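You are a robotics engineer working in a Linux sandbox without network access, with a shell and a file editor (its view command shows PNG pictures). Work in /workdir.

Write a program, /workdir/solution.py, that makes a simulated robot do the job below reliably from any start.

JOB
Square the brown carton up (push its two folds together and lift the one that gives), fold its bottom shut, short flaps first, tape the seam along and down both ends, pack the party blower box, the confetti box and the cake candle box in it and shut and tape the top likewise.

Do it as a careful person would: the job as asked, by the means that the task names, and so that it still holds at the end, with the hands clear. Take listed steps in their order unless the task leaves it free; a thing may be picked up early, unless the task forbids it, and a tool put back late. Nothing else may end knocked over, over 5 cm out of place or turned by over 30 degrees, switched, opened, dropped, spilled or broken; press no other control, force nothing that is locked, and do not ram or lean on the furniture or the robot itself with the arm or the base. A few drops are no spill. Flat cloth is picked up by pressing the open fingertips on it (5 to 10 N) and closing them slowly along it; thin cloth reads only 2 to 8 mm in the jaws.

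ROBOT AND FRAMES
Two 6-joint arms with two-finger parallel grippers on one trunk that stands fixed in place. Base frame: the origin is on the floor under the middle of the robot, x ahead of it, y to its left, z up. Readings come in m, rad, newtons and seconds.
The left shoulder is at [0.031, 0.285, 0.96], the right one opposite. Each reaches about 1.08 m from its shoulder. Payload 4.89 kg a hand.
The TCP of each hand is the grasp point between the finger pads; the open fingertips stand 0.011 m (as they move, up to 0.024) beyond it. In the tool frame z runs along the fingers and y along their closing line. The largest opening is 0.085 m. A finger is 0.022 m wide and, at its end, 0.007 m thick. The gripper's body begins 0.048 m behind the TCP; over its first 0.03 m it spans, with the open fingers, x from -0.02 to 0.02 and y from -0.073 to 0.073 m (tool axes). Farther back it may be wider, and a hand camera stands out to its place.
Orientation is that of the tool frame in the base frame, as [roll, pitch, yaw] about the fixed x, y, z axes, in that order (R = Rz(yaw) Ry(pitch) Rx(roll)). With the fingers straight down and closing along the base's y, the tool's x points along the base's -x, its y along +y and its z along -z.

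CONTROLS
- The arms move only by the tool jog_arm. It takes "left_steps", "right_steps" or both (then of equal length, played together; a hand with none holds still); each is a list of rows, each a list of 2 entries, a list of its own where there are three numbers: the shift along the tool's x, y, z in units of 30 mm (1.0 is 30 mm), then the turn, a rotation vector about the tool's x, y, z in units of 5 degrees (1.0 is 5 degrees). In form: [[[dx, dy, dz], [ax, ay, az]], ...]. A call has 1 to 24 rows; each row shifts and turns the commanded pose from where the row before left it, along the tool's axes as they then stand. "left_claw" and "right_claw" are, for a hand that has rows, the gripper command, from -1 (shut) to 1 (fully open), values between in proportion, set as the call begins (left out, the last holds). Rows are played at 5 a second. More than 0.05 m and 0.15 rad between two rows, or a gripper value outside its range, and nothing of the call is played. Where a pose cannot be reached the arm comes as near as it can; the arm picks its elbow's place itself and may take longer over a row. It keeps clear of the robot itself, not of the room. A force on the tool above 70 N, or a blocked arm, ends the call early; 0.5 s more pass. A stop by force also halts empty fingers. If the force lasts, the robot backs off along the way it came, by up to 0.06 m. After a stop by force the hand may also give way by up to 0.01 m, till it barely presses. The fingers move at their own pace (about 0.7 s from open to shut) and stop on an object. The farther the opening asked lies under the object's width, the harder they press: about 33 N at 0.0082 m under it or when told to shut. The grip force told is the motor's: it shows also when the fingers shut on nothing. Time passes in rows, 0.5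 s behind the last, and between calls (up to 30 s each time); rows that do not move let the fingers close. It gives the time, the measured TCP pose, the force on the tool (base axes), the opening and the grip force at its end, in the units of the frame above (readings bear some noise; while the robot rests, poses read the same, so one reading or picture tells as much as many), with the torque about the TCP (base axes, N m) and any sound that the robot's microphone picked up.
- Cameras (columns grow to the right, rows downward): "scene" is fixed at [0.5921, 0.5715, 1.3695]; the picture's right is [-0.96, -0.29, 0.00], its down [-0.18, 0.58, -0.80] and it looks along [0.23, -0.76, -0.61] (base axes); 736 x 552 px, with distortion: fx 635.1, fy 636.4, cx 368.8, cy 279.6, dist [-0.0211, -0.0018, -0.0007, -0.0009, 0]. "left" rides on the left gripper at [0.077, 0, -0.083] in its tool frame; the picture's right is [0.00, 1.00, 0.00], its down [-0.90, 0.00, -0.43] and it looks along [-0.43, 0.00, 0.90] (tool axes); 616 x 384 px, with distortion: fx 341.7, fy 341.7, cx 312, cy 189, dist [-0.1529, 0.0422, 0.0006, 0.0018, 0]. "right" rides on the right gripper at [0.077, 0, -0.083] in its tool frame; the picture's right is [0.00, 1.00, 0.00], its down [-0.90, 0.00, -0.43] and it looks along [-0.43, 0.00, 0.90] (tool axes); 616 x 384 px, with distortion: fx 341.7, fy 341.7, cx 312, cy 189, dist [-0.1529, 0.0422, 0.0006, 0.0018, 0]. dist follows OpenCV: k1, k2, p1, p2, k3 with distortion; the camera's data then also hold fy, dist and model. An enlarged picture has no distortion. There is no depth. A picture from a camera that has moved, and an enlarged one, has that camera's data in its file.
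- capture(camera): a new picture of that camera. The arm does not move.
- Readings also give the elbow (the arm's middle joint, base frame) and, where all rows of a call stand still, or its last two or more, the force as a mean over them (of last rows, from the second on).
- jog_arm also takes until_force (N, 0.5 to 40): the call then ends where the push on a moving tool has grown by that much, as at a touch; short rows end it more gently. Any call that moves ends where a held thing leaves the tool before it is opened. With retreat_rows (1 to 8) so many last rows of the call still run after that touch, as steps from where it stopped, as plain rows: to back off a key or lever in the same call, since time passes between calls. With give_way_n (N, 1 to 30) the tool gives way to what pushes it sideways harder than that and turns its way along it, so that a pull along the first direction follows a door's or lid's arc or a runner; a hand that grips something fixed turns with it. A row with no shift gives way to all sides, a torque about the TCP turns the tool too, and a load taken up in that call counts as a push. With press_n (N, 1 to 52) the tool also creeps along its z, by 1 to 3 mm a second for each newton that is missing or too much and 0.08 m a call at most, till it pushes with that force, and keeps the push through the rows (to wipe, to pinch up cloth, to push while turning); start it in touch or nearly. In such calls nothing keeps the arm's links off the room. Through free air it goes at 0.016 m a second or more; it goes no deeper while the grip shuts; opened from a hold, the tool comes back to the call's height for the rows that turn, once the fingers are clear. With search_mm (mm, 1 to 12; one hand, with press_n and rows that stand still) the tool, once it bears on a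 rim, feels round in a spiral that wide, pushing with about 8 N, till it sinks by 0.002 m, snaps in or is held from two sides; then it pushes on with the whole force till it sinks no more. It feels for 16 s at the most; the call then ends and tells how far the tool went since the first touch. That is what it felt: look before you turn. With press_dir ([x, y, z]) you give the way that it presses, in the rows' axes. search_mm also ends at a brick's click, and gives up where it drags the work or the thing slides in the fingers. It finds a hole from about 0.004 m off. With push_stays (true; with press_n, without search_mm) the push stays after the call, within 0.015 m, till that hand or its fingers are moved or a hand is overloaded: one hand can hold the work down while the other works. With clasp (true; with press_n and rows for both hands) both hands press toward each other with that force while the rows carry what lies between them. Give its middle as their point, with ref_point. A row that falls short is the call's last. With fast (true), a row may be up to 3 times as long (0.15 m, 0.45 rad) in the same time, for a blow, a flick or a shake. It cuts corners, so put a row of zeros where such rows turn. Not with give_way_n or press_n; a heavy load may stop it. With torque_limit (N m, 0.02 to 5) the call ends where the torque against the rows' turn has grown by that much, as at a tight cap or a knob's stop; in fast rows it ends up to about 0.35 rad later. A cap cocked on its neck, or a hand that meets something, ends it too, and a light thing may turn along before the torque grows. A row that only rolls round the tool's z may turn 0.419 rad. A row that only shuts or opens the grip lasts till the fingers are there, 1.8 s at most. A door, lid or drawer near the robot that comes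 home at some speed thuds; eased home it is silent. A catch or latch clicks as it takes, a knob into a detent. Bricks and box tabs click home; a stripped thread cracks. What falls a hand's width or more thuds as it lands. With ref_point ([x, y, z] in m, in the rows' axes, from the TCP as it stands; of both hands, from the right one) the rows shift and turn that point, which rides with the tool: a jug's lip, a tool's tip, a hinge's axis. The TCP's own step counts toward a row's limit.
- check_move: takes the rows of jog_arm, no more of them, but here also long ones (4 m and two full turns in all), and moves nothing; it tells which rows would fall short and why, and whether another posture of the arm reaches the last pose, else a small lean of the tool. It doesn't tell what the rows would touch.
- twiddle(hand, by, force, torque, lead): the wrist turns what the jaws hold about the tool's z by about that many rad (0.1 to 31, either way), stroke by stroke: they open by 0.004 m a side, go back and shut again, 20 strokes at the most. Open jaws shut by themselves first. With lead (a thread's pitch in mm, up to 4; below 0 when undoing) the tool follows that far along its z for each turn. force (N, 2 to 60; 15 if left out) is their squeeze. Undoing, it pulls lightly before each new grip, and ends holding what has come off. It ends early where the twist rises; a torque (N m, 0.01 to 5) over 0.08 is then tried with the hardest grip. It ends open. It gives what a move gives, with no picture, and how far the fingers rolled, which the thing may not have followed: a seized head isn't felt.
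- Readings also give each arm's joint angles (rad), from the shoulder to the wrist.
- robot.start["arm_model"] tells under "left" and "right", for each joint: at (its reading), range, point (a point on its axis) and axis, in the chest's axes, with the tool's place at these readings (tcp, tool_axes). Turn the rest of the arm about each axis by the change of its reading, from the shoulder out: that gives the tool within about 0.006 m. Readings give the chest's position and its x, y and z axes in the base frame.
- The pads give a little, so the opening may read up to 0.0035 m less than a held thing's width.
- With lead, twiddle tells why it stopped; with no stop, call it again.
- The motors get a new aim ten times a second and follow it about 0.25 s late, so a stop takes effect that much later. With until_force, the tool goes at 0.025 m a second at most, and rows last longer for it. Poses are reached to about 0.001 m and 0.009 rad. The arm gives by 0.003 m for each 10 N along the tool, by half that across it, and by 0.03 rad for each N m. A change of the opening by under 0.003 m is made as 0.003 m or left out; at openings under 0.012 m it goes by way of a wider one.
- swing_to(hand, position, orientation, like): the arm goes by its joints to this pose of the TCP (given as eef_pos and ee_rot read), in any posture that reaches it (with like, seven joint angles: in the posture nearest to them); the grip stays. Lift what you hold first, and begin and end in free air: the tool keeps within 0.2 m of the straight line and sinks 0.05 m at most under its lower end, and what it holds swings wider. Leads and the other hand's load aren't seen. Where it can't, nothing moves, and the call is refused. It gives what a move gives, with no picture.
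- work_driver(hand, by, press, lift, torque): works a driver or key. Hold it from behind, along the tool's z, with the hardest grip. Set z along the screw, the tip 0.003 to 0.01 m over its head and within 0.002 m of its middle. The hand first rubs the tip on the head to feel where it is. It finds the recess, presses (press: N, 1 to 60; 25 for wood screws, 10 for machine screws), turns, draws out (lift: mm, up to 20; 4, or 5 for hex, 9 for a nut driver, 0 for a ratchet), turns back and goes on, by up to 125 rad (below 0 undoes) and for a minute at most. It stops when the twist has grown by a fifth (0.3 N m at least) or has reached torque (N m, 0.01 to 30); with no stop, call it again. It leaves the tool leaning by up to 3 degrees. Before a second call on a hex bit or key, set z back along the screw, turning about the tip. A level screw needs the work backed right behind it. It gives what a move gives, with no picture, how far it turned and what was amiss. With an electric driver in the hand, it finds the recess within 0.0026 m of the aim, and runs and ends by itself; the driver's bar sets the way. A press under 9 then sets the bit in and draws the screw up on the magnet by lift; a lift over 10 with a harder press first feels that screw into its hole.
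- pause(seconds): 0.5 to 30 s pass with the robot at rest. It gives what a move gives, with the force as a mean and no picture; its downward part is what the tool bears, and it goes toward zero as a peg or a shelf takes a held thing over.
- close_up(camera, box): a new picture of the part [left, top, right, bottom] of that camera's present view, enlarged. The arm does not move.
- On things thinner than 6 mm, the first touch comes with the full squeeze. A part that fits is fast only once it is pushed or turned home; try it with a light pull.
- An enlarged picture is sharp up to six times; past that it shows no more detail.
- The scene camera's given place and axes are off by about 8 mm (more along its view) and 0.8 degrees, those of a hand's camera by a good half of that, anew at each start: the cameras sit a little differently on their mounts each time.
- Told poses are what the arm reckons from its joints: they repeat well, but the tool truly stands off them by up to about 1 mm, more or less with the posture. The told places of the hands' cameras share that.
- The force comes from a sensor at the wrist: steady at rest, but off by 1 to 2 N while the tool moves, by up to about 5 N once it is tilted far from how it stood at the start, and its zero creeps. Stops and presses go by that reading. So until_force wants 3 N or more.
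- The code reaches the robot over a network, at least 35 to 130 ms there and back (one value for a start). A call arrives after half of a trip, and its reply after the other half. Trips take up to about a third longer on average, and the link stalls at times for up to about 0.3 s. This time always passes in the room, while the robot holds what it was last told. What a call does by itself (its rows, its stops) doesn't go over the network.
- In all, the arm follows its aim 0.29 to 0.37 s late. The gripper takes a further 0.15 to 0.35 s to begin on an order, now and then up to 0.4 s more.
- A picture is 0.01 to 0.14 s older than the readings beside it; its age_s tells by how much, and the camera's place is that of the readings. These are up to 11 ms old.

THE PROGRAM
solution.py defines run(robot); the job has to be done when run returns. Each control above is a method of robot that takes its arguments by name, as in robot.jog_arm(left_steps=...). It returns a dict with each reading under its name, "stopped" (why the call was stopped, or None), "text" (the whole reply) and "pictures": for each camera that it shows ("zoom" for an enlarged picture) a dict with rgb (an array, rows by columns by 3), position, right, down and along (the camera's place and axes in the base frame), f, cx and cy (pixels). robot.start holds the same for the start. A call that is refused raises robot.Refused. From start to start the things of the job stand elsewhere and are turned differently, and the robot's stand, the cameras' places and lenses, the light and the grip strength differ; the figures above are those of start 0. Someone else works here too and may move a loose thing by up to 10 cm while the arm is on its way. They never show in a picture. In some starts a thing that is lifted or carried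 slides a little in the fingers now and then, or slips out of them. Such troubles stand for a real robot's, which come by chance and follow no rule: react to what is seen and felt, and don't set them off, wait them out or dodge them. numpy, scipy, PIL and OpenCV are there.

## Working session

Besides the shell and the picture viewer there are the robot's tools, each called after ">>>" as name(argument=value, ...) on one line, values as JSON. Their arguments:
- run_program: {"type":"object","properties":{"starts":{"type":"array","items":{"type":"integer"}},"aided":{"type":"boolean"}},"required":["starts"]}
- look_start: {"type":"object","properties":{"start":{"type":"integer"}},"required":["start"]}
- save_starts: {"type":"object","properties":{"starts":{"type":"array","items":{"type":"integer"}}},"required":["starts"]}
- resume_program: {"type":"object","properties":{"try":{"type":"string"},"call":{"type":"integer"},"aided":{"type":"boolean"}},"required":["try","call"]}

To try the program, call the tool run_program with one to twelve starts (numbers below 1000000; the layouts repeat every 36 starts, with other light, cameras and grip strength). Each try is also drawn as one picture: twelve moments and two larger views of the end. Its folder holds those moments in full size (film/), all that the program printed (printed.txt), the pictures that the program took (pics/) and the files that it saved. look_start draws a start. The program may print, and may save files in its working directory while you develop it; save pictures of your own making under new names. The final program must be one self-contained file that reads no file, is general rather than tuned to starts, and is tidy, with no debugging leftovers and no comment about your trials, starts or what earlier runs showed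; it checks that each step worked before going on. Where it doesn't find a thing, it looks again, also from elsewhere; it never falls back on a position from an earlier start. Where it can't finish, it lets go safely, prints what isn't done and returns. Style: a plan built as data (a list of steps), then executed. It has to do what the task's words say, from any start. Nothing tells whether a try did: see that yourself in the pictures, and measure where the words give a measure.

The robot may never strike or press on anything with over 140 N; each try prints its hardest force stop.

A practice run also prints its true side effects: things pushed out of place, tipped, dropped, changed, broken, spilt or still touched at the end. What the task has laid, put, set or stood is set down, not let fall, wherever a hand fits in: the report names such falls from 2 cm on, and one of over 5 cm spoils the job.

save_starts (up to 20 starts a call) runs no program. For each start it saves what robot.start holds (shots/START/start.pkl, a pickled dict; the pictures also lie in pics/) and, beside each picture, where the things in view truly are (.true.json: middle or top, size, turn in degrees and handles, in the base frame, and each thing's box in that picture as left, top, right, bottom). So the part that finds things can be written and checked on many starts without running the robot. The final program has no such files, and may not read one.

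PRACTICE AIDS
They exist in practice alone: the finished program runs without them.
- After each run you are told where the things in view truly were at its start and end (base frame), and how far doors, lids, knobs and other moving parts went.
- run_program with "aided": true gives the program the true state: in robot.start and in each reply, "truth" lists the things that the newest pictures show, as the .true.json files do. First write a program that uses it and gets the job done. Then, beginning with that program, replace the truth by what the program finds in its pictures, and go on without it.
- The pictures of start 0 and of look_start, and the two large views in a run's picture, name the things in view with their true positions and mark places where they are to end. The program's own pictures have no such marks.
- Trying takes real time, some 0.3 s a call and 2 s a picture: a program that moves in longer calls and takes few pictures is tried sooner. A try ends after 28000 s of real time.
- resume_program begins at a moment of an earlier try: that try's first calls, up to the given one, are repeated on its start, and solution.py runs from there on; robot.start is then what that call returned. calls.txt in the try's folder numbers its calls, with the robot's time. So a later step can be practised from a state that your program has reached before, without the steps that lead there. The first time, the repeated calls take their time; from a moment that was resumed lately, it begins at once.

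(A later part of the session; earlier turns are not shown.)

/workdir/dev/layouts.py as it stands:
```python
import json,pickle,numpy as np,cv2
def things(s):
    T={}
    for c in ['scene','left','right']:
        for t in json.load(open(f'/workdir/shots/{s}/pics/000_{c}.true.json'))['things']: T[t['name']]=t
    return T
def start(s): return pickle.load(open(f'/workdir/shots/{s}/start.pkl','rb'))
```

```bash
cd /workdir; cat src/f_steps.py
```

```text
# ---------------------------------------------------------------- opening the carton

WORK_HEADING = 50.0
PINCH_DEPTH = 0.012
TIP_HEADING, TIP_LEAN, TIP_PITCH = 30.0, 30.0, 50.0


def sides(poses):
    """Turns a list of {hand: pose} into {hand: list of poses}."""
    return {hand: [pair[hand] for pair in poses] for hand in poses[0]}


def best_place(job, carton, places, room):
    """Of (x, y, heading, cost), the cheapest place that leaves this room beside the other things."""
    def cost(place):
        block = carton.at(flat_pose(*place[:3])).block
        gaps = [min(gap_between(block, thing) for thing in things) for things in (job.world.left_things(), job.world.right_things())]
        return place[3] + sum(200 * max(0.0, want - gap) ** 2 / want for want, gap in zip(room, gaps))
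    return flat_pose(*min(places, key=cost)[:3])


def fold_pose(frame, way, y, z=0.0, lean=0.0):
    """The open fingers against the lying carton's left (way 1) or right (way -1) fold."""
    return frame @ aim((0, y, z + 0.003 + 0.011 * sin(lean)), (0, -way * sin(lean), -cos(lean)), (0, way, 0), fingertip(0.05))


def flat_place(job):
    """Where the flat carton leaves room for a hand at each fold, in reach of both."""
    world, fold, places = job.world, (LONG + SHORT) / 2 + 0.023, []
    for x, y, heading in product(np.arange(0.755, 0.84, 0.025), np.arange(-0.38, -0.09, 0.01), (0, -10, 10)):
        frame = flat_pose(x, y, heading)
        left = [joints_for("left", fold_pose(frame, 1, fold - advance, 0, lean)) for advance, lean in ((0.055, 0), (0.11, 20))]
        if x > world.edge + 0.1 and all(angles is not None and angles[2] > 0.4 for angles in left):
            room = min(room_for_hand(fold_pose(frame, way, way * fold), world.left_things() + world.right_things()) for way in (1, -1))
            places.append((x, y, heading, abs(y + 0.25) + 2 * abs(x - 0.78) + 0.005 * abs(heading) + 20 * max(0.0, 0.02 - room)))
    return best_place(job, world.carton, places, (0.03, 0.03))


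def lay_ready(job):
    """Slides the flat carton to where both hands can get at its folds."""
    arms, world = job.arms, job.world
    for _ in range(5):
        carton, goal = world.carton, flat_place(job)
        far, angle = apart(carton.frame, goal)
        if far < 0.015 and angle < 4:
            return

        def tips(frame, height):
            return {"left": aim(apply(frame, (-0.07, 0.14, height)), (0.3, -0.3, -1), (-1, 0, 0), fingertip(0) + 0.004),
                    "right": aim(apply(frame, (-0.02, -0.14, height)), (0, 0, -1), (-1, 0, 0), fingertip(0))}
        for hand, pose in tips(carton.frame, 0.07).items():
            arms.travel(hand, pose, grip=0)
        arms.follow(**tips(carton.frame, 0.02))
        arms.push(11, 0.03, left=-UP, right=-UP)
        sunk = {hand: arms.aimed[hand][2, 3] - pose[2, 3] for hand, pose in tips(carton.frame, 0).items()}
        way = [tips(blend(carton.frame, goal, share), 0) for share in np.linspace(0, 1, 7)[1:]]
        arms.follow(step=0.012, rest=1, **{hand: [shift(z=sunk[hand]) @ pose for pose in poses] for hand, poses in sides(way).items()})
        arms.nudge(left=0.07 * UP, right=0.07 * UP)
        job.see_carton(carton.at(goal))
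    raise Trouble("the flat carton does not come to lie ready")


def square_up(job):
    """Pushes the two folds together and lifts the one that gives till the walls stand square."""
    arms, carton = job.arms, job.world.carton
    frame, across = carton.frame, carton.frame[:3, 1]
    fold = LONG / 2 + carton.skew + 0.011
    for hand, way in zip(HANDS, (1, -1)):
        arms.travel(hand, fold_pose(frame, way, way * (fold + 0.012), 0.1), grip=0.05)
    arms.follow(step=0.02, rest=1, left=fold_pose(frame, 1, fold + 0.012), right=fold_pose(frame, -1, -fold - 0.012))
    arms.push(7, 0.03, left=-across, right=across)
    left, right = (apply(inverse(frame), arms.pose(hand)[:3, 3])[1] for hand in HANDS)

    def folds(corner, squeeze):
        closed = SHORT * (1 - cos(corner))
        advance = min(closed, 0.08)
        return {"left": fold_pose(frame, 1, left - advance - squeeze, 0, np.clip((corner - 35) / 2, 0, 20)),
                "right": fold_pose(frame, -1, right + closed - advance + squeeze, SHORT * (sin(corner) - sin(carton.corner)))}
    arms.follow(step=0.008, **folds(carton.corner, 0.0145))
    rise = [(4, 0.0145), (7, 0.01), (11, 0.0065), (18, 0.0035), (30, 0.001)] + [(corner, 0) for corner in range(40, 91, 10)]
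    arms.follow(step=0.008, swing=3.5, **sides([folds(*stage) for stage in rise if stage[0] > carton.corner]))
    back = [folds(corner, 0)["right"] for corner in range(80, 39, -10)]
    arms.follow(step=0.015, right=back + [shift(*-0.025 * across) @ back[-1], shift(*-0.035 * across + 0.08 * UP) @ back[-1]])
    arms.nudge(left=0.02 * across + 0.01 * UP)
    arms.nudge(left=0.05 * across + 0.16 * UP)
    floor = left - 0.011 - 0.08 - LONG / 2
    job.see_carton(carton.at(frame @ shift(y=floor - SHORT / 2 * cos(42)), corner=42.0))
    if job.world.carton.corner < 25:
        raise Trouble("the carton has not opened")


def pinch_pose(carton, lean=0.0, back=0.0):
    """The hand on the middle of the back wall's flap, leaning outward."""
    point = (carton.half_depth, -carton.skew, WALL / 2 + FLAP - PINCH_DEPTH + back)
    return carton.body @ aim(point, (-sin(lean), 0, -cos(lean)), (0, -1, 0))


def pinch(job, pose, free):
    """Takes the flap with the right hand, coming from a free pose."""
    arms = job.arms
    arms.travel("right", free, grip=0.055)
    arms.follow(step=0.02, right=pose)
    job.world.held.add("carton")
    arms.take("right", 0, 0.0015, 0.014, "the flap")


def let_go_of_flap(job):
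    job.arms.release("right", 0.05)
    job.arms.nudge(right=0.07 * UP)
    job.world.held.discard("carton")


def work_place(job):
    """Where the standing carton is in reach of both hands, clear of the other things and of a hand that takes a box."""
    world = job.world
    standing = replace(world.carton, corner=90.0, lying=False, flaps=(0.0,) * 4)
    x, places = max(0.7, world.edge + 0.1), []
    for y in np.arange(-0.32, -0.17, 0.01):
        spread = standing.at(flat_pose(x, y, WORK_HEADING), flaps=(-36.0, 0.0, -36.0, 0.0)).plates()
        rooms = [max(room_for_hand(grip, spread) for grip in box_grips(name, box)[:2]) for name, box in world.boxes.items()]
        places.append((x, y, WORK_HEADING, abs(y + 0.2) + 5 * standing.sealed * max(0.0, 0.025 - min(rooms))))
    return best_place(job, standing, places, (0.035, 0.03))


def stand_up(job):
    """Takes the lying carton by its roof's flap and stands it at the work place with that flap on top."""
    arms, lying = job.arms, job.world.carton
    lean = 16 if lying.sealed else 22
    start = shift(z=0.004) @ pinch_pose(lying, lean)
    pinch(job, start, shift(*-0.06 * lying.frame[:3, 0]) @ start)
    goal = lying.at(work_place(job), lying=False)
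    hand, half = inverse(lying.block.pose) @ pinch_pose(lying), lying.block.half

    def hanging(frame, pitch):
        """The hand's pose where the carton, tipped up by that much, hangs just clear of the things on the table."""
        return frame @ shift(z=half[0] * cos(pitch) + half[2] * sin(pitch) + 0.03) @ turn(y=pitch - 90) @ hand
    midway = blend(lying.frame, replace(goal, heading=lying.heading).frame, 0.7)
    way = [hanging(blend(lying.frame, midway, share), lean + (90 - lean) * share) for share in np.linspace(0, 1, 9)]
    arms.follow(step=0.02, swing=4.5, right=way + [hanging(goal.frame, 90)])
    job.check_load("right", "carton")
    arms.follow(right=shift(z=0.01) @ pinch_pose(goal))
    arms.follow(step=0.003, until=4, right=shift(z=-0.003) @ pinch_pose(goal))
    let_go_of_flap(job)
    job.see_carton(goal)


def fork_pose(carton, back=0.0):
    """The left hand's open fingers astride the corner between the front wall and the left wall."""
    half = carton.corner / 2
    inward = np.array([sin(half), -cos(half), 0])
    depth = (0.015 * cos(half) - CARD / 2) / sin(half) - back
    point = np.array([-carton.half_depth, LONG / 2 + carton.skew, 0.02]) + depth * inward
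    return carton.body @ aim(point, inward * sin(58) - UP * cos(58), -inward, fingertip(0.03) - 0.007)


def true_up(job):
    """Shears the standing carton past square so that it springs back to square."""
    arms, farthest = job.arms, 130.0
    for _ in range(4):
        carton = job.world.carton
        if carton.corner > 85:
            return
        pinch(job, pinch_pose(carton), pinch_pose(carton, back=0.07))
        arms.travel("left", fork_pose(carton, 0.07), grip=0.03)
        arms.follow(step=0.015, left=fork_pose(carton))

        def stages(start, end):
            return sides([{"left": fork_pose(replace(carton, corner=corner)), "right": pinch_pose(replace(carton, corner=corner), back=0.002)}
                          for corner in np.linspace(start, end, 12)])
        arms.follow(step=0.012, rest=2, **stages(carton.corner, farthest))
        arms.follow(step=0.015, **stages(farthest, 90))
        arms.follow(left=fork_pose(replace(carton, corner=90.0), 0.08))
        let_go_of_flap(job)
        job.see_carton(replace(carton, corner=90.0))
        farthest = min(150.0, farthest + 1.3 * (90 - job.world.carton.corner))
    raise Trouble("the carton does not stay square")


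# ---------------------------------------------------------------- folding the flaps

def flap_pose(carton, wall, fold, radius, lean, sway=0.0, face=1):
    """The shut fingertips on the outer (face 1) or inner (face -1) side of a flap that is folded so far."""
    out = np.array([(-1, 0, 0), (0, 1, 0), (1, 0, 0), (0, -1, 0)][wall], float)
    hinge = out * SHORT / 2 + UP * carton.rim if wall in (FRONT, BACK) else out * LONG / 2 + UP * (carton.rim - 0.004)
    normal = face * (out * cos(fold) + UP * sin(fold))
    along = -UP - out * sin(lean) / cos(lean) - np.cross(UP, out) * sin(sway) / cos(sway)
    bulk = 0.002 + np.abs(normal @ aim((0, 0, 0), along, out)[:3, :2]) @ (0.01, 0.006)
    return carton.frame @ aim(hinge + radius * (UP * cos(fold) - out * sin(fold)) + bulk * normal, along, out, fingertip(0))


def sweep_flaps(job, pair, folds):
    """Brings both hands down to the first fold, takes them through the others and lifts them off."""
    arms = job.arms
    for hand, pose in pair(folds[0]).items():
        arms.travel(hand, pose @ shift(z=-0.045), grip=0)
    arms.follow(step=0.02, **pair(folds[0]))
    for start, end in zip(folds, folds[1:]):
        arms.follow(step=0.015, rest=1, **sides([pair(fold) for fold in np.linspace(start, end, 2 + int(abs(end - start) / 7))]))
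    arms.follow(**{hand: arms.aimed[hand] @ shift(z=-0.05) for hand in HANDS})


def long_flap_poses(carton, radius, face):
    return lambda fold: {"left": flap_pose(carton, BACK, fold, radius, 25, 30, face), "right": flap_pose(carton, FRONT, fold, radius, 25, 0, face)}


def spread_long_flaps(job):
    """Bends both long flaps outward, so that the hand and its camera fit in between."""
    for farthest in (-65, -80):
        carton = job.world.carton
        sweep_flaps(job, long_flap_poses(carton, 0.056, -1), (max(carton.flaps[FRONT], carton.flaps[BACK]) + 22, farthest, -10))
        job.see_carton(replace(carton, flaps=(-33.0, carton.flaps[LEFT], -33.0, carton.flaps[RIGHT])))
        if max(job.world.carton.flaps[FRONT], job.world.carton.flaps[BACK]) < -22:
            return
    raise Trouble("the long flaps do not stay spread")


def fold_short_flaps(job):
    """Folds both short flaps well into the carton, so that they spring back to level."""
    for deepest in (165, 172, 172):
        carton = job.world.carton

        def pair(fold):
            return {"left": flap_pose(carton, LEFT, fold, 0.058, np.clip(165 - fold, 5, 25)),
                    "right": flap_pose(carton, RIGHT, fold, 0.058, np.interp(fold, (20, 80, 130, 160), (3, 14, 14, 5)))}
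        sweep_flaps(job, pair, (min(carton.flaps[LEFT], carton.flaps[RIGHT], 60) - 22, deepest, 70))
        job.see_carton(replace(carton, flaps=(carton.flaps[FRONT], 92.0, carton.flaps[BACK], 92.0)))
        if min(job.world.carton.flaps[LEFT], job.world.carton.flaps[RIGHT]) > 83:
            return
    raise Trouble("the short flaps do not stay down")


def fold_long_flaps(job):
    """Folds both long flaps down on the short ones; they spring half way back."""
    carton = job.world.carton
    sweep_flaps(job, long_flap_poses(carton, 0.05, 1), (min(carton.flaps[FRONT], carton.flaps[BACK]) - 24, 95, 30))
    job.see_carton(replace(carton, flaps=(45.0, carton.flaps[LEFT], 45.0, carton.flaps[RIGHT])))
    if min(job.world.carton.flaps[FRONT], job.world.carton.flaps[BACK]) < 28:
        raise Trouble("the long flaps are not folded")


# ---------------------------------------------------------------- taping

TAPE_DOWN = 0.058


def take_gun(job):
    arms, world = job.arms, job.world
    job.see_gun()

    def way(twist):
        grip = world.gun @ shift(*GUN_GRIP[:3, 3]) @ turn(z=twist) @ pose_of(axes=GUN_GRIP[:3, :3])
        return [shift(z=height) @ grip for height in (0.16, 0.08, 0.0)]
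    poses = next((way(twist) for twist in sorted(range(-14, 15), key=abs) if reaches("right", way(twist))), None)
    if poses is None:
        raise Trouble("the tape gun is out of reach")
    arms.travel("right", poses[0], grip=0.06)
    arms.follow(step=0.02, right=poses[1:])
    job.gun_grip = poses[-1]
    world.held.add("gun")
    arms.load["right"] = np.column_stack([apply(inverse(GUN_GRIP), GUN_BALLS[:, :3]), GUN_BALLS[:, 3]])
    arms.take("right", 0, 0.019, 0.028, "the tape gun's handle")
    arms.follow(step=0.02, right=poses[0])
    job.check_load("right", "gun")


def put_gun_back(job):
    arms = job.arms
    arms.travel("right", shift(z=0.16) @ job.gun_grip)
    job.check_load("right", "gun")
    arms.follow(step=0.025, right=shift(z=0.012) @ job.gun_grip)
    arms.follow(step=0.003, until=5, right=shift(z=-0.003) @ job.gun_grip)
    arms.release("right", 0.06)
    arms.nudge(right=0.12 * UP)
    job.world.held.discard("gun")


def tape_seam(job):
    """Holds the long flaps shut with the left hand and tapes up one end, along the seam and down the other end."""
    arms, carton = job.arms, job.world.carton
    frame, top, end = carton.frame, carton.rim + CARD / 2, LONG / 2 + CARD / 2
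    along = frame[:3, 1]

    def astride(height, opening):
        return frame @ aim((0, 0.07, top + 0.007 + height), (0, -sin(40), -cos(40)), (0, 1, 0), fingertip(opening))

    def beside(height):
        return frame @ aim((0.06, -0.03, top + 0.006 + height), (-0.55, -0.7, -1), (1, 0, 0), fingertip(0))

    def gun(y, z, lean):
        axes = np.column_stack([(0, 0, -1), (0, -1, 0), (-1, 0, 0)])
        return frame @ pose_of((0, y, top + z), axes) @ turn(z=lean) @ GUN_GRIP

    def roller():
        """Where the roller is aimed, along the seam and over the top."""
        return apply(inverse(frame), (arms.aimed["right"] @ inverse(GUN_GRIP))[:3, 3])[1:] - (0, top)

    arms.travel("left", astride(0.11, 0.075), grip=0.075)
    free = {"left": arms.force("left")}
    arms.follow(step=0.012, left=astride(0.03, 0.075))
    arms.follow(step=0.005, grips={"left": 0.05}, left=astride(0.002, 0.05))
    arms.push(22, 0.03, zero=free, left=-UP)
    job.see_carton(replace(carton, flaps=(90.0,) * 4), keep_left=True)
    frame = job.world.carton.frame
    take_gun(job)

    arms.travel("right", gun(-end - 0.07, 0.07, 0))
    job.check_load("right", "gun")
    arms.follow(step=0.02, right=[gun(-end - 0.045, -0.02, 0), gun(-end - ROLLER - 0.012, -TAPE_DOWN + 0.006, 0)], rest=1)
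    arms.push(8, 0.045, give=0.002, right=along)
    arms.follow(step=0.006, right=gun(roller()[0], -0.009, 0))
    arms.follow(step=0.008, right=[gun(-end - ROLLER - 0.004, -0.009, 0), gun(-end - ROLLER, 0.018, 0), gun(-end + 0.007, 0.018, 0)], rest=1)
    arms.push(12, 0.03, right=-UP)
    pressed = roller()[1]
    arms.follow(step=0.008, right=gun(0.02, pressed, 0))

    arms.follow(left=[shift(*0.03 * along + 0.04 * UP) @ arms.aimed["left"], shift(*0.05 * frame[:3, 0]) @ beside(0.06)], grips={"left": 0})
    arms.follow(step=0.015, left=beside(0.006), rest=1)
    arms.push(22, 0.03, left=-UP)

    arms.follow(step=0.008, right=gun(end - 0.007, pressed, 0))
    arms.follow(step=0.008, right=[gun(end - 0.007, 0.018, 0), gun(end + ROLLER + 0.006, 0.018, 65), gun(end + ROLLER + 0.008, -0.011, 65)], rest=1)
    arms.push(8, 0.04, give=0.0007, right=-along)
    wall = roller()[0]
    arms.follow(step=0.006, right=gun(wall, -TAPE_DOWN, 65))
    arms.follow(swing=4, right=gun(wall, -TAPE_DOWN, 30), rest=1)
    arms.follow(step=0.015, right=[gun(end + 0.035, -TAPE_DOWN, 55), gun(end + 0.06, 0.06, 45)])
    arms.nudge(left=0.08 * UP + 0.04 * frame[:3, 0])
    job.world.carton = replace(job.world.carton, flaps=(90.0,) * 4)
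    arms.retire("left")
    put_gun_back(job)
    job.see_carton(job.world.carton)


# ---------------------------------------------------------------- turning over and packing

def tip_over(job):
    """Clasps the carton by its short walls and lays it down with the open end toward the robot."""
    arms, carton = job.arms, job.world.carton
    opening, along = 0.05, carton.frame[:3, 1]
    lying = carton.at(flat_pose(max(carton.x, 0.74), carton.y, TIP_HEADING), corner=180 - carton.corner, flaps=(0.0,) * 4, lying=True, sealed=True)

    def fingers(way, lean, pitch, back, tip):
        point = (0, way * (LONG / 2 + CARD / 2 + 0.011 * cos(lean) + back), 0)
        return aim(point, (cos(lean) * sin(pitch), -way * sin(lean), -cos(lean) * cos(pitch)), (0, way, 0), tip)

    def clasp(share, back=0.0, height=0.0):
        """The left hand's two fingertips turn the carton; the right hand's shut ones are its pivot."""
        level = blend(carton.frame, lying.frame, share) @ shift(z=carton.middle + (lying.middle - carton.middle) * share + height)
        return {"left": level @ fingers(1, TIP_LEAN, TIP_PITCH - 90 * share, back, fingertip(opening) - 0.004),
                "right": level @ fingers(-1, 22, 30 - 30 * share, back, fingertip(0) - 0.004)}
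    for hand, width in zip(HANDS, (opening, 0)):
        arms.travel(hand, clasp(0, 0.03, 0.07)[hand], grip=width)
    arms.follow(step=0.02, **sides([clasp(0, 0.03), clasp(0, 0.008)]))
    arms.push(9, 0.03, left=-along, right=along)
    squeeze = np.mean([(arms.aimed[hand] - clasp(0)[hand])[:3, 3] @ along * way for hand, way in zip(HANDS, (1, -1))])
    job.world.held.add("carton")
    way = [clasp(share, squeeze, 0.025 + 0.04 * sin(180 * share)) for share in np.linspace(0, 1, 13)]
    arms.follow(step=0.012, swing=4, **sides(way))
    arms.follow(step=0.006, rest=1, **clasp(1, squeeze))
    arms.follow(step=0.01, **clasp(1, 0.02))
    arms.follow(**clasp(1, 0.035, 0.09))
    job.world.held.discard("carton")
    job.see_carton(lying)


def box_grips(name, box):
    """The ways to take a box across its width that leave the hand and its camera centred over it."""
    _, width, height = BOXES[name]
    return [box @ aim((end * ahead, 0, height / 2 - 0.016), (end * sin(lean), 0, -cos(lean)), (end, 0, 0), fingertip(width))
            for (lean, ahead), end in product(((0, -0.02), (11, 0.0), (21, 0.014)), (1, -1))]


def room_for_hand(grip, blocks):
    """The least gap between these blocks and an open hand that comes down to this grip."""
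    hand = gripper_balls(0.08)
    points = np.vstack([apply(shift(z=height) @ grip, hand[:, :3]) for height in (0, 0.05, 0.1)])
    return min((distance_to(block, points) - np.tile(hand[:, 3], 3)).min() for block in blocks)


def best_grip(job, hand, name, box):
    """The grip on a box lying there with the most room and reach to spare, and that margin."""
    around = job.world.carton.plates() + [box_block(other, pose) for other, pose in job.world.boxes.items() if other != name]
    best = (None, 0.0)
    for rank, grip in enumerate(box_grips(name, box)):
        way = [shift(z=0.1) @ grip, grip]
        if reaches(hand, way):
            bend = min(joints_for(hand, pose)[2] for pose in way)
            margin = min(room_for_hand(grip, around) - 0.003, 0.1 * (bend - 0.3), 0.012 - 0.0003 * rank)
            if margin > best[1]:
                best = (grip, margin)
    return best


def pick_box(job, hand, name):
    """Takes the box and lifts it. Returns its pose in the tool frame, or None where it lies out of reach."""
    arms, world = job.arms, job.world
    for _ in range(4):
        seen = world.boxes[name]
        grip, _ = best_grip(job, hand, name, seen)
        if grip is None:
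            return None
        arms.travel(hand, shift(z=0.1) @ grip, grip=0.08)
        job.see_box(hand, name)
        if apart(seen, world.boxes[name])[0] < 0.02:
            break
    box, width = world.boxes[name], BOXES[name][1]
    grip = box @ inverse(seen) @ grip
    arms.follow(step=0.02, **{hand: [shift(z=0.05) @ grip, shift(z=0.025) @ grip]})
    if arms.follow(step=0.005, until=6, **{hand: grip}):
        raise Trouble(f"the fingers have come down on something beside the {name}")
    world.held.add(name)
    arms.take(hand, width - 0.004, width - 0.0033, width + 0.004, "the " + name)
    in_hand = inverse(grip) @ box
    reach = BOXES[name][0] / 2 - 0.025
    arms.load[hand] = balls(apply(in_hand, (-reach, 0, 0.005)), apply(in_hand, (reach, 0, 0.005)), 0.027, 3)
    arms.follow(step=0.02, **{hand: shift(z=0.1) @ grip})
    return in_hand


def set_box_down(job, hand, name, in_hand, place, height):
    arms, grip = job.arms, place @ inverse(in_hand)
    arms.travel(hand, shift(z=height) @ grip)
    job.check_load(hand, name)
    arms.follow(step=0.02, **{hand: shift(z=0.014) @ grip})
    arms.follow(step=0.003, until=4, **{hand: shift(z=-0.003) @ grip})
    arms.release(hand, BOXES[name][1] + 0.016)
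    arms.follow(step=0.02, **{hand: shift(z=height) @ grip})
    job.world.boxes[name] = place
    job.world.held.discard(name)


def relay_place(job, name, in_hand):
    """A free place on the table or the board that both hands reach."""
    world, half = job.world, np.array(BOXES[name]) / 2
    board = Block(world.board, np.array(BOARD) / 2)
    others = [box_block(other, pose) for other, pose in world.boxes.items() if other != name]
    around = others + world.carton.plates()
    best = (0.0, None)
    for x, y, heading in product(world.edge + np.arange(0.05, 0.3, 0.025), np.arange(-0.125, 0.2, 0.025), range(-180, 180, 30)):
        on_table = Block(flat_pose(x, y, heading, TABLE + half[2]), half)
        outline = footprint(on_table)
        on_board = np.all(np.abs(apply(inverse(world.board), outline))[:, :2] < board.half[:2])
        place = shift(z=BOARD[2] * on_board) @ on_table.pose
        grip = place @ inverse(in_hand)
        if outline[:, 0].min() < world.edge + 0.02 or not reaches("left", [shift(z=0.1) @ grip, grip]):
            continue
        gaps = [gap_between(on_table, other) - 0.015 for other in others + [board] * (not on_board)]
        margin = min(gaps + [0.1 * (joints_for("left", shift(z=0.1) @ grip)[2] - 0.3)])
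        if margin > best[0] and room_for_hand(grip, around) - 0.003 > best[0]:
            margin = min(margin, room_for_hand(grip, around) - 0.003, best_grip(job, "right", name, place)[1])
            if margin > best[0]:
                best = (margin, place)
    if best[1] is None:
        raise Trouble(f"there is no place to pass the {name} on")
    return best[1]


def rake_nearer(job, name):
    """Draws a box toward the left shoulder with a fingertip on its top."""
    arms, box = job.arms, job.world.boxes[name]
    away = unit((box[:3, 3] - apply(MIRROR["left"], SHOULDER)) * (1, 1, 0))
    over = aim(box[:3, 3] + (BOXES[name][2] / 2 + 0.015) * UP, away * sin(40) - UP * cos(40), -away, fingertip(0) + 0.004)
    arms.travel("left", over @ shift(z=-0.09), grip=0)
    arms.follow(step=0.02, rest=1, left=over)
    arms.push(4, 0.03, left=-UP)
    pull = -away * min(0.09, np.linalg.norm((box[:3, 3] - apply(MIRROR["left"], SHOULDER))[:2]) - 0.885)
    arms.nudge(step=0.008, left=pull)
    arms.nudge(left=0.08 * UP)
    job.world.boxes[name] = shift(*pull) @ box
    job.see_box("left", name)


def pack(job, name):
    """Sets a box on the stack in the middle of the carton, where the short flaps swing clear of it."""
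    arms, world = job.arms, job.world
    for _ in range(5):
        if best_grip(job, "right", name, world.boxes[name])[1] > 0:
            arms.retire("left")
            in_hand = pick_box(job, "right", name)
            if in_hand is not None:
                break
        arms.retire("right")
        in_hand = pick_box(job, "left", name)
        if in_hand is None:
            rake_nearer(job, name)
        else:
            set_box_down(job, "left", name, in_hand, relay_place(job, name, in_hand), 0.1)
    else:
        raise Trouble(f"the {name} does not come within reach")
    floor = CARD + 0.001 + sum(BOXES[packed][2] for packed in job.packed)
    place = world.carton.frame @ shift(z=floor + BOXES[name][2] / 2) @ turn(z=180 * (in_hand[0, 0] > 0))
    set_box_down(job, "right", name, in_hand, place, 0.205 - floor)
    job.packed.append(name)
    del world.boxes[name]
    job.see_carton(world.carton)
```

```bash
cd /workdir; cat dev/aid.py dev/data.py dev/build.py dev/resume.py dev/x_ends.py dev/x1.py dev/mont.py dev/log.sh; cat /tmp/v1.py; ls runs | tail -30; df -h /workdir | tail -1; nproc
```

```text
# ================================================================ dev only: truth-based perception and logging
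import builtins, pickle
np.set_printoptions(precision=4, suppress=True, linewidth=200)
_log = open('log.txt', 'w')
def print(*a):
    _log.write(' '.join(str(x) for x in a) + '\n'); _log.flush()

def true_carton(T, guess):
    """Carton state from the truth's walls and hinges."""
    end = 'top' if guess.sealed else 'bottom'
    names = ('back', 'left', 'front', 'right') if guess.sealed else ('front', 'left', 'back', 'right')
    corner = guess.corner
    for w in ('left', 'right', 'back'):
        t = T.get('brown carton %s wall' % w)
        if t:
            corner = 180 - t['now'] if (w == 'back') != guess.sealed else t['now']; break
    flaps = tuple(T.get('brown carton %s %s flap' % (n, end), {}).get('now', g) for n, g in zip(names, guess.flaps))
    c = replace(guess, corner=corner, flaps=flaps)
    mids = [(-c.half_depth, c.skew), (0, LONG / 2), (c.half_depth, -c.skew), (0, -LONG / 2)]
    A, B = [], []
    for k, n in enumerate(names):
        t = T.get('brown carton' if n == 'front' else 'brown carton %s wall' % n)
        if t: A.append((*mids[k], 0)); B.append(t['centre'])
        for e in ('top', 'bottom'):
            t = T.get('brown carton %s %s flap' % (n, e))
            if t: A.append((*mids[k], (0.051 - 0.004 * (k % 2)) * (1 if e == end else -1))); B.append(t['pivot'])
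    if len(A) < 3: print('  !! carton not in truth'); return guess
    r = least_squares(lambda p: (apply(replace(c, x=p[0], y=p[1], heading=p[2]).body, A) - B).ravel(), [c.x, c.y, c.heading])
    e = r.fun.reshape(-1, 3)
    if np.abs(e).max() > 0.005: print('  !! truth residual max', np.abs(e).max(0), 'mean', e.mean(0), 'tilt', T.get('brown carton', {}).get('tilt'))
    return replace(c, x=r.x[0], y=r.x[1], heading=r.x[2])

def show(c): return '(%.4f %.4f) h%.1f c%.0f f%s' % (c.x, c.y, c.heading, c.corner, ' '.join('%.0f' % f for f in c.flaps))
def true_gun(t): return flat_pose(*t['centre'][:2], t['yaw'], TABLE + GUN_HEIGHT) @ shift(0.1415, -0.05)
def true_pose(t): return flat_pose(*t['centre'][:2], t['yaw'], t['centre'][2])

RESUME = None
class Counted:
    def __init__(s, robot):
        s.robot = robot; s.Refused = robot.Refused; s.start = robot.start; s.calls = 0
        if RESUME: s.calls = RESUME['calls']; s.start = dict(s.pause(seconds=0.5), pictures={})
    def __getattr__(s, name):
        def call(**k):
            s.calls += 1
            r = getattr(s.robot, name)(**k)
            if name == 'jog_arm' and (r['stopped'] and 'as much as' not in r['stopped'] and '(left hand): the held' not in r['stopped'] or 'short' in r['text']): print('   !! call', s.calls, r['stopped'], '|', *[l for l in r['text'].split('\n') if 'short' in l][:1])
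            if name == 'check_move' and 'short' in r['text']: print('   check', s.calls, r['text'][:150])
            return r
        return call
KEEP = ('gun_grip', 'packed')
class Job(Job):
    def __init__(s, robot):
        super().__init__(Counted(robot)); s.T = {}; s.n = 0; s.step = ''
        if RESUME:
            import base64
            d = pickle.loads(base64.b64decode(RESUME['state'])); d['world']['carton'] = Carton(**d['world']['carton'])
            vars(s.world).update(d['world']); vars(s).update(d['job']); del PLAN[:[p.name for p in PLAN].index(RESUME['step'])]
    def checkpoint(s):
        w = dict(vars(s.world), carton=s.world.carton and vars(s.world.carton))
        pickle.dump(dict(calls=s.robot.calls, step=s.step, world=w, job={k: getattr(s, k) for k in KEEP + ('n',) if hasattr(s, k)}), open('state%03d.pkl' % s.robot.calls, 'wb'))
    def picture(s, camera):
        r = s.robot.capture(camera=camera)
        s.T.update({t['name']: t for t in r.get('truth', [])})
        pic = r['pictures'][camera]; pic['camera'] = camera
        return pic
    def keep(s, kind, pics, **more):
        s.n += 1
        pics = [dict(p, rgb=cv2.imencode('.png', p['rgb'])[1]) for p in pics]
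        plain = {k: (vars(v) if isinstance(v, Carton) else v) for k, v in more.items()}
        pickle.dump(dict(kind=kind, step=s.step, pics=pics, truth=dict(s.T), arms={k: v for k, v in s.arms.reading.items() if k.startswith(HANDS)}, **plain), open('look%02d.pkl' % s.n, 'wb'))
    def note(s, text):
        if ' ' in text: s.step = text; s.checkpoint()
        r = s.arms.reading
        print('#' if ' ' in text else '   ', text, 't=%.0f call %d' % (r['time'], s.robot.calls), *([] if ' ' in text else ['FL', s.arms.force('left'), 'FR', s.arms.force('right'), r['left_grip_width'], r['right_grip_width']]))
    def survey(s):
        s.T = {t['name']: t for t in s.robot.start.get('truth', [])}; pics = s.survey_pictures(); w = s.world; T = s.T
        c = T['brown carton']; f = flat_pose(*c['centre'][:2], c['yaw'] + 90) @ shift(y=-SHORT / 2)
        w.carton = true_carton(T, Carton(f[0, 3], f[1, 3], heading_of(f)))
        w.gun = true_gun(T['red tape gun']); w.board = true_pose(T['order board'])
        w.boxes = {n: true_pose(T[n]) for n in BOXES}
        key = min(LAYOUTS, key=lambda k: np.abs(np.array(LAYOUTS[k]['blower']) - T['party blower box']['centre'][:2]).sum() + abs(wrap(LAYOUTS[k]['yaw'] - T['party blower box']['yaw'])) / 100)
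        w.edge = LAYOUTS[key]['edge']; print('  layout', key, show(w.carton))
        s.keep('survey', pics, state=w.carton)
    def see_carton(s, guess, keep_left=False):
        s.T = {}; pics = s.carton_pictures(guess, keep_left)
        s.world.carton = true_carton(s.T, guess)
        print('  carton', show(s.world.carton), ' off guess %.1f %.1f mm %.1f deg' % (*(1000 * apply(inverse(guess.frame), s.world.carton.frame[:3, 3])[:2]), s.world.carton.heading - guess.heading))
        if s.packed: print('   packed', [(np.round(1000 * apply(inverse(s.world.carton.frame), s.T[n]['centre'])), round(wrap(s.T[n]['yaw'] - s.world.carton.heading, 180)), s.T[n]['tilt']) for n in s.packed if n in s.T])
        s.keep('carton', pics, guess=guess, state=s.world.carton)
    def see_gun(s):
        s.T = {}; pics = s.gun_pictures()
        old = s.world.gun
        if 'red tape gun' in s.T: s.world.gun = true_gun(s.T['red tape gun'])
        print('  gun', 'red tape gun' in s.T, 'off', np.round(apart(old, s.world.gun), 4)); s.keep('gun', pics, guess=old)
    def check_load(s, hand, name):
        s.T = {}; pics = [s.picture(hand)]; t = s.T.get({'gun': 'red tape gun', 'carton': 'brown carton'}.get(name, name))
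        print('   load', name, s.arms.opening(hand), t and (np.round(1000 * apply(inverse(s.arms.pose(hand)), t['centre'])), t['tilt'])); s.keep('load', pics, name=name, hand=hand)
    def see_box(s, hand, name):
        s.T = {}; pics = s.box_pictures(hand, name); guess = s.world.boxes[name]
        if name not in s.T: print('  !! box not in truth'); s.T = {}; pics = [s.look(hand, guess[:3, 3], 180, 72, 0.4)]
        t = s.T[name]; t = dict(t, yaw=heading_of(guess) + wrap(t['yaw'] - heading_of(guess), 180))
        s.world.boxes[name] = true_pose(t); print('  box', hand, name, t['centre'], t['yaw'], t['tilt'], 'off', np.round(apart(guess, s.world.boxes[name]), 4)); s.keep('box', pics, name=name, guess=guess)
_take = Arms.take
def _t(s, hand, *a):
    try: _take(s, hand, *a)
    finally: print('   take', a[-1], s.opening(hand), s.reading[hand + '_gripper_force'], s.force(hand))
Arms.take = _t
"""loading of saved looks"""
import sys,glob,pickle,os,json,time
sys.path.insert(0,'/workdir/dev')
from build import source
exec(compile(source(),'solution','exec'))
A=open('/workdir/dev/aid.py').read(); exec(A[A.index('def true_carton'):A.index('RESUME = None')])
np.set_printoptions(precision=3,suppress=True,linewidth=200)
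def looks(run,kind=None):
    for f in sorted(glob.glob(run+'/look*.pkl')):
        d=pickle.load(open(f,'rb'))
        if kind and d['kind'] not in kind: continue
        d['pics']=[dict(p,rgb=cv2.imdecode(p['rgb'],1)) for p in d['pics']]; d['file']=f[len('/workdir/runs/'):]
        for k in('state','guess'):
            if isinstance(d.get(k),dict): d[k]=Carton(**d[k])
        yield d
RUNS=sorted(glob.glob('/workdir/runs/050_*')+['/workdir/runs/049_start15','/workdir/runs/049_start9','/workdir/runs/044_start4','/workdir/runs/044_start34','/workdir/runs/044_start29','/workdir/runs/044_start7'])
def save(path,ims,cols,w=400):
    ims=[cv2.resize(i,(w,int(w*i.shape[0]/i.shape[1])),interpolation=cv2.INTER_AREA) for i in ims]; ims+=[ims[0]*0]*(-len(ims)%cols)
    cv2.imwrite(path,np.vstack([np.hstack(ims[i:i+cols]) for i in range(0,len(ims),cols)])[...,::-1])
"""build.py [aid] [extra.py ...]: joins src/ into solution.py"""
import sys,glob,json
sys.path.insert(0,'/workdir/dev')
def source(aid=False,extra=()):
    parts=sorted(glob.glob('/workdir/src/[a-z]_*.py')); text=''.join(open(p).read() for p in parts)
    if aid:
        from layouts import things
        E=json.load(open('/workdir/dev/edges.json'))
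        L={s:dict(edge=E[str(s)],blower=things(s)['party blower box']['centre'][:2],yaw=things(s)['party blower box']['yaw']) for s in range(36)}
        text+='\nLAYOUTS=%r\n'%L+open('/workdir/dev/aid.py').read()
    for e in extra: text+='\n'+open(e).read()
    return text
if __name__=='__main__':
    a=sys.argv[1:]; t=source('aid' in a,[x for x in a if x!='aid']); compile(t,'solution.py','exec'); open('/workdir/solution.py','w').write(t); print(t.count('\n'),'lines')
"""resume.py RUN START CALL [extra]: builds a solution.py that goes on from that checkpoint"""
import sys,glob,pickle,base64
sys.path.insert(0,'/workdir/dev')
from build import source
d='/workdir/runs/%03d_start%s'%(int(sys.argv[1]),sys.argv[2]); raw=open(d+'/state%03d.pkl'%int(sys.argv[3]),'rb').read(); st=pickle.loads(raw)
t=source(True,sys.argv[4:])+'\nRESUME=%r\n'%dict(calls=st['calls'],step=st['step'],state=base64.b64encode(raw).decode())
compile(t,'s','exec'); open('/workdir/solution.py','w').write(t); print(d.split('/')[-1],st['calls'],st['step'])
def look_ends(job):
    c=job.world.carton; out=[]
    for hand,way in(('left',1),('right',-1)):
        job.arms.retire(*[h for h in HANDS if h!=hand])
        P=apply(c.frame,(0,way*0.113,c.rim-0.03))
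        pic=job.look(hand,P,c.heading+90*way+(0 if way>0 else -35),35,0.28)
        us=np.arange(-0.09,0.09,0.0004); vs=np.arange(0.02,-0.12,-0.0004); U,V=np.meshgrid(us,vs)
        Q=apply(c.frame,np.stack([U.ravel(),np.full(U.size,way*0.1135),c.rim+0.002+V.ravel()],1))-pic['position']
        x,y=Q@pic['right']/(Q@pic['along']),Q@pic['down']/(Q@pic['along']); r=x*x+y*y; g=1+pic['dist'][0]*r+pic['dist'][1]*r*r
        im=cv2.remap(pic['rgb'],(pic['cx']+pic['f']*x*g).reshape(U.shape).astype('f4'),(pic['cy']+pic['f']*y*g).reshape(U.shape).astype('f4'),cv2.INTER_CUBIC)
        im=cv2.convertScaleAbs(im,alpha=1.6)
        for k in range(0,11): cv2.line(im,(0,50+25*k),(14,50+25*k),(255,255,0)); cv2.putText(im,str(10*k),(16,54+25*k),0,0.35,(255,255,0))
        out.append(im)
    job.n+=1; cv2.imwrite('ends%d.png'%job.n,np.hstack(out)[...,::-1])
PLAN.insert(len(PLAN)-1,Step('look at ends',look_ends))
import sys
from PIL import Image,ImageDraw
def mont(files,out,cols=3,w=616):
    ims=[Image.open(f).convert('RGB') for f in files]
    ims=[i.resize((w,int(i.height*w/i.width)),Image.LANCZOS) for i in ims]
    h=max(i.height for i in ims); rows=(len(ims)+cols-1)//cols
    M=Image.new('RGB',(cols*w,rows*h))
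    for k,(i,f) in enumerate(zip(ims,files)):
        ImageDraw.Draw(i).text((4,4),f.split('/')[-1],fill=(255,255,0))
        M.paste(i,((k%cols)*w,(k//cols)*h))
    M.save(out,quality=90)
if __name__=='__main__':
    mont(sys.argv[4:],sys.argv[1],int(sys.argv[2]),int(sys.argv[3]))
for d in $(ls -d /workdir/runs/*/ | sort | tail -${1:-1}); do echo "== $d"; cut -c1-${2:-220} $d/log.txt; done
import sys; sys.path.insert(0,'/workdir/dev')
from data import *
from multiprocessing import Pool
def err(c,t): 
    e=1000*apply(inverse(t.frame),c.frame[:3,3])[:2]; return np.r_[e,c.heading-t.heading,c.corner-t.corner,np.subtract(c.flaps,t.flaps)]
def draw(v,c):
    im=np.clip(v.rgb,0,255).astype('u1').copy()
    for p in c.plates(): cv2.polylines(im,[cv2.convexHull((v.pixels(corners_of(p))*8).astype('i4'))],True,(255,255,0),1,cv2.LINE_AA,3)
    return im
def one(r):
    m=Mount(); out=[]; bad=[]
    for d in looks(r,('survey','carton')):
        t=d['state']; t0=time.time(); V=[View(p,m) for p in d['pics'] if p['camera']=='right']
        if d['kind']=='survey': c,s=find_carton(V,Carton(0.8,-0.22,0),[(x,y,h) for x,y in blobs(V,'carton',0.75) for h in (-30,0,30)])
        else: c,s=find_carton(V,d['guess'])
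        e=err(c,t); out.append((d['file'],d['step'][:14],e,s,m.error*[1000,1000,1000,1,1,1],time.time()-t0))
        if np.abs(e[:2]).max()>3 or abs(e[2])>1.2 or abs(e[3])>2.5 or np.abs(e[4:]).max()>8 or s<0.6: bad+=[draw(v,c) for v in V[:2]]
    return out,bad
if __name__=='__main__':
    R=[r for r in RUNS if any(a in r for a in sys.argv[2:])] if sys.argv[2:] else RUNS; E=[]; B=[]
    np.set_printoptions(precision=1)
    for out,bad in Pool(2).imap(one,R):
        B+=bad
        for f,st,e,s,m,t in out:
            E.append(e)
            if sys.argv[1]=='all' or np.abs(e[:2]).max()>3 or abs(e[2])>1.2 or abs(e[3])>2.5 or np.abs(e[4:]).max()>8 or s<0.6: print(f[4:-4],st,e,'%.2f'%s,m,'%.1fs'%t)
    print(len(E),'mean',np.mean(E,0),'rms',np.sqrt(np.mean(np.square(E),0)),'max',np.abs(E).max(0))
    if B: save('/workdir/v/a.png',B[:12],3,520)
034_start9
035_start9
036_start9
037_start9
038_start9
039_start9
040_start9
041_start9
042_start9
043_start9
044_start15
044_start29
044_start34
044_start4
044_start7
044_start9
045_start9
046_start9
047_start9
048_start9
049_start15
049_start9
050_start106
050_start132
050_start151
050_start184
050_start229
050_start65
050_start71
050_start95
/dev/vda        252G  2.4G   79G   3% /
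2
```

```bash
cd /workdir; cat dev/dry2.py; ls runs/050_start71; ls shots/0 shots/0/pics; cat shots/0/pics/*scene*.true.json | head -80
```

```text
"""dry2.py [starts]: runs the plan on a kinematic stand-in and reports clearances per step"""
import sys,json,pickle,os,time
sys.path.insert(0,'/workdir/dev')
from build import source
from layouts import things,start
exec(compile(source(),'solution','exec'))
A=open('/workdir/dev/aid.py').read(); exec(A[A.index('def show'):A.index('class Job')])
EDGE=json.load(open('/workdir/dev/edges.json'))
MORE=json.load(open('/workdir/dev/more.json')) if os.path.exists('/workdir/dev/more.json') else {}
class Fake:
    class Refused(Exception): pass
    def __init__(s,S):
        st=start(S); s.cmd={h:pose_of(st[h+'_eef_pos'],Rotation.from_euler('xyz',st[h+'_ee_rot']).as_matrix()) for h in HANDS}
        s.q={h:joints_for(h,s.cmd[h]) for h in HANDS}; s.w=dict(left=.085,right=.085); s.t=0; s.calls=0; s.pics=0; s.worst={}; s.tag=''; s.start=s.read()
    def read(s):
        d=dict(time=s.t,stopped=None,text='')
        for h in HANDS:
            q=s.q[h]; d.update({h+'_eef_pos':s.cmd[h][:3,3],h+'_ee_rot':Rotation.from_matrix(s.cmd[h][:3,:3]).as_euler('xyz'),h+'_wrist_force':[0,0,0],h+'_grip_width':s.w[h],h+'_joint angles':[q[0],q[1],0,*q[2:]]})
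        return d
    def note(s,k,v):
        w=s.worst.setdefault(s.tag,{}); w[k]=min(w.get(k,9),v)
    def check(s,moved):
        X={}; W=s.job.world
        for h in HANDS:
            if h in moved:
                q=joints_for(h,s.cmd[h]); H=h[0]
                if q is None: s.note(H+'ik',-1); s.worst[s.tag][H+'ik@']=-s.calls; continue
                s.note(H+'jump',0.6-np.abs(q-s.q[h]).max()); s.q[h]=q; s.note(H+'elb',q[2])
        for h in HANDS:
            C=np.vstack([gripper_balls(s.w[h]),s.job.arms.load[h]]); X[h]=B=arm_balls(h,s.q[h],C); H=h[0]
            if h not in moved: continue
            n=len(B)-len(s.job.arms.load[h]); fingers=np.zeros(len(B),bool); fingers[n-9:n-6]=fingers[n-3:]=True
            O=W.obstacles(); D=lambda b,m=slice(None):(distance_to(b,B[m,:3])-B[m,3]).min()
            s.note(H+'tab',D(O[0],~fingers)); s.note(H+'far',D(O[1])); s.note(H+'stand',D(O[2],slice(7,None)))
            s.note(H+'own',gap_of_balls(B[:17],B[26:]))
            for b in W.left_things(): s.note(H+'things',D(b,~fingers if 'pack' in s.tag else slice(None)))
            for b in W.right_things(): s.note(H+'gun',D(b,~fingers if 'tape' in s.tag else slice(None)))
        s.note('arms',gap_of_balls(X['left'],X['right']))
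    def jog_arm(s,**k):
        rows={h:k[h+'_steps'] for h in HANDS if k.get(h+'_steps')}; s.calls+=1
        for h in rows:
            if k.get(h+'_claw') is not None: s.w[h]=0.0425*(k[h+'_claw']+1)
            if k.get(h+'_claw')==-1 and not np.abs(rows[h]).max()>1e-6: s.w[h]=0.023 if 'tape' in s.tag else 0.0035
            if 0.04<s.w[h]<0.049 and 'pack' in s.tag: s.w[h]+=0.002
        N=len(next(iter(rows.values())))
        for i in range(N):
            for h in rows:
                d,r=rows[h][i]; assert np.linalg.norm(d)*.03<=.05 and np.radians(np.linalg.norm(r)*5)<=.15
                s.cmd[h]=s.cmd[h]@shift(*np.array(d)*.03)@turn(*np.array(r)*5)
            s.t+=.2
            if i%2==0 or i==N-1: s.check(rows)
        s.t+=.7
        return s.read()
    def check_move(s,**k): s.checks=getattr(s,'checks',0)+1; return dict(text='')
    def capture(s,camera): s.pics+=1; return dict(pictures={camera:{}})
    LIM=dict(ik=0,jump=-0.5,elb=0.35,tab=0.008,stand=0.03,own=0.01,arms=0.025)
    def report(s):
        return ['%s: %s'%(t,', '.join(b)) for t,w in s.worst.items() for _ in [w.pop('arms') if 'tape' in t and w['arms']>0 else 0] for b in [['%s %.3f'%(k,v) for k,v in w.items() if v<s.LIM.get(k if k=='arms' else k[1:],0.006)]] if b]
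def dry_push(s,newtons,within,give=0.0004,zero=None,**ways):
    s.follow(**{h:shift(*w*within*0.5)@s.aimed[h] for h,w in ways.items()})
Arms.push=dry_push
def layout(S):
    T=things(S); T.update(MORE.get(str(S),{})); return T
class Job(Job):
    picking=False
    def __init__(s,robot): super().__init__(robot); robot.job=s
    def note(s,text):
        if ' ' in text: s.robot.tag=text
    def survey(s):
        s.survey_pictures(); w=s.world; T=layout(s.robot.S); b=T['party blower box']
        c=T.get('brown carton',dict(centre=[.85,-.2],yaw=-90)); f=flat_pose(*c['centre'][:2],c['yaw']+90)@shift(y=-SHORT/2)
        w.carton=Carton(f[0,3],f[1,3],heading_of(f)); w.edge=EDGE[str(s.robot.S)]
        w.gun=true_gun(T.get('red tape gun',dict(centre=[w.edge+.21,f[1,3]-.33],yaw=0)))
        w.board=true_pose(T.get('order board',dict(centre=[*b['centre'][:2],.745],yaw=b['yaw']+2))); w.boxes={n:true_pose(T[n]) for n in BOXES}
    def see_carton(s,guess,keep_left=False): s.carton_pictures(guess,keep_left)
    def see_gun(s): s.gun_pictures()
    def see_box(s,hand,name): s.box_pictures(hand,name)
def one(S):
    r=Fake(S); r.S=S; t=time.time(); out=[]
    globals()['print']=lambda *a:out.append(' '.join(map(str,a))[:110])
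    run(r); c=r.job.world.carton
    return '%2d t=%.0f chk %d calls %d pics %d cpu %.0f C(%.2f %.2f) '%(S,r.t,getattr(r,'checks',0),r.calls,r.pics,time.time()-t,c.x,c.y)+' | '.join(r.report()+out)
if __name__=='__main__':
    from multiprocessing import Pool
    for a in sys.argv[1:]:
        if '=' in a: exec(a)
    import builtins
    with Pool(2) as P:
        for l in P.imap(one,[int(a) for a in sys.argv[1:] if '=' not in a] or range(36)): builtins.print(l,flush=True)
calls.txt
ends36.png
film
film.png
log.txt
look01.pkl
look02.pkl
look03.pkl
look04.pkl
look05.pkl
look06.pkl
look07.pkl
look08.pkl
look09.pkl
look10.pkl
look11.pkl
look12.pkl
look13.pkl
look14.pkl
look15.pkl
look16.pkl
look17.pkl
look18.pkl
look19.pkl
look20.pkl
look21.pkl
look22.pkl
look23.pkl
look24.pkl
look25.pkl
look26.pkl
look27.pkl
look28.pkl
look29.pkl
look30.pkl
look31.pkl
look32.pkl
look33.pkl
look34.pkl
look35.pkl
pics
printed.txt
solution.py
state000.pkl
state018.pkl
state037.pkl
state058.pkl
state072.pkl
state089.pkl
state101.pkl
state112.pkl
state177.pkl
state194.pkl
state209.pkl
state220.pkl
state236.pkl
state252.pkl
state268.pkl
state280.pkl
state291.pkl
state355.pkl
state361.pkl
shots/0:
pics
start.pkl

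shots/0/pics:
000_left.json
000_left.png
000_left.true.json
000_right.json
000_right.png
000_right.true.json
000_scene.json
000_scene.png
000_scene.true.json
{"time_s": 0.0, "things": [{"name": "brown carton", "centre": [0.791, -0.219, 0.742], "size": [0.22, 0.101, 0.004], "yaw": -100.0, "tilt": 0, "foot_top_z": [0.74, 0.743], "box": [332, 261, 436, 322]}, {"name": "party blower box", "centre": [0.815, 0.095, 0.768], "size": [0.12, 0.05, 0.035], "yaw": -176.0, "tilt": 0, "foot_top_z": [0.751, 0.786], "box": [251, 366, 361, 433]}, {"name": "brown carton inside", "top": [0.747, -0.211, 0.818], "size": [0.208, 0.138], "yaw": -100.0}, {"name": "confetti box", "centre": [0.825, 0.0, 0.767], "size": [0.08, 0.052, 0.032], "yaw": -172.0, "tilt": 0, "foot_top_z": [0.751, 0.783], "box": [291, 322, 360, 371]}, {"name": "cake candle box", "centre": [0.805, 0.189, 0.763], "size": [0.09, 0.045, 0.024], "yaw": -176.0, "tilt": 0, "foot_top_z": [0.751, 0.775], "box": [236, 437, 329, 499]}, {"name": "brown carton back bottom flap", "centre": [0.677, -0.351, 0.751], "handles": [[0.642, -0.381, 0.751]], "moves": "turns", "axis": [-0.18, -0.98, 0.0], "pivot": [0.715, -0.358, 0.751], "now": 0.0, "shut_open": [90.0, 0.0], "box": [436, 199, 520, 274]}, {"name": "brown carton back wall", "centre": [0.765, -0.367, 0.751], "moves": "turns", "axis": [-0.98, 0.18, 0.0], "pivot": [0.745, -0.475, 0.749], "now": 178.0, "shut_open": [90.0, 0.0], "box": [377, 185, 481, 261]}, {"name": "brown carton front bottom flap", "centre": [0.704, -0.204, 0.742], "handles": [[0.681, -0.163, 0.742]], "moves": "turns", "axis": [0.18, 0.98, 0.0], "pivot": [0.741, -0.21, 0.742], "now": 0.0, "shut_open": [90.0, 0.0], "box": [395, 256, 492, 337]}, {"name": "brown carton left bottom flap", "centre": [0.714, -0.17, 0.748],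 "handles": [[0.68, -0.188, 0.749]], "moves": "turns", "axis": [-0.18, -0.98, 0.03], "pivot": [0.751, -0.176, 0.748], "now": 0.0, "shut_open": [90.0, 0.0], "box": [393, 261, 477, 333]}, {"name": "order board", "centre": [0.815, 0.095, 0.745], "size": [0.17, 0.28, 0.011], "yaw": -174.0, "tilt": 0, "foot_top_z": [0.74, 0.751], "box": [196, 325, 395, 528]}]}
```

```bash
cd /workdir; export OMP_NUM_THREADS=1 OPENBLAS_NUM_THREADS=1; mkdir -p v; python3 dev/mont.py v/a.jpg 2 700 runs/050_start{71,151,106,184}/ends*.png; cat runs/050_start71/printed.txt | tail -20
```

```text
(no output)
```

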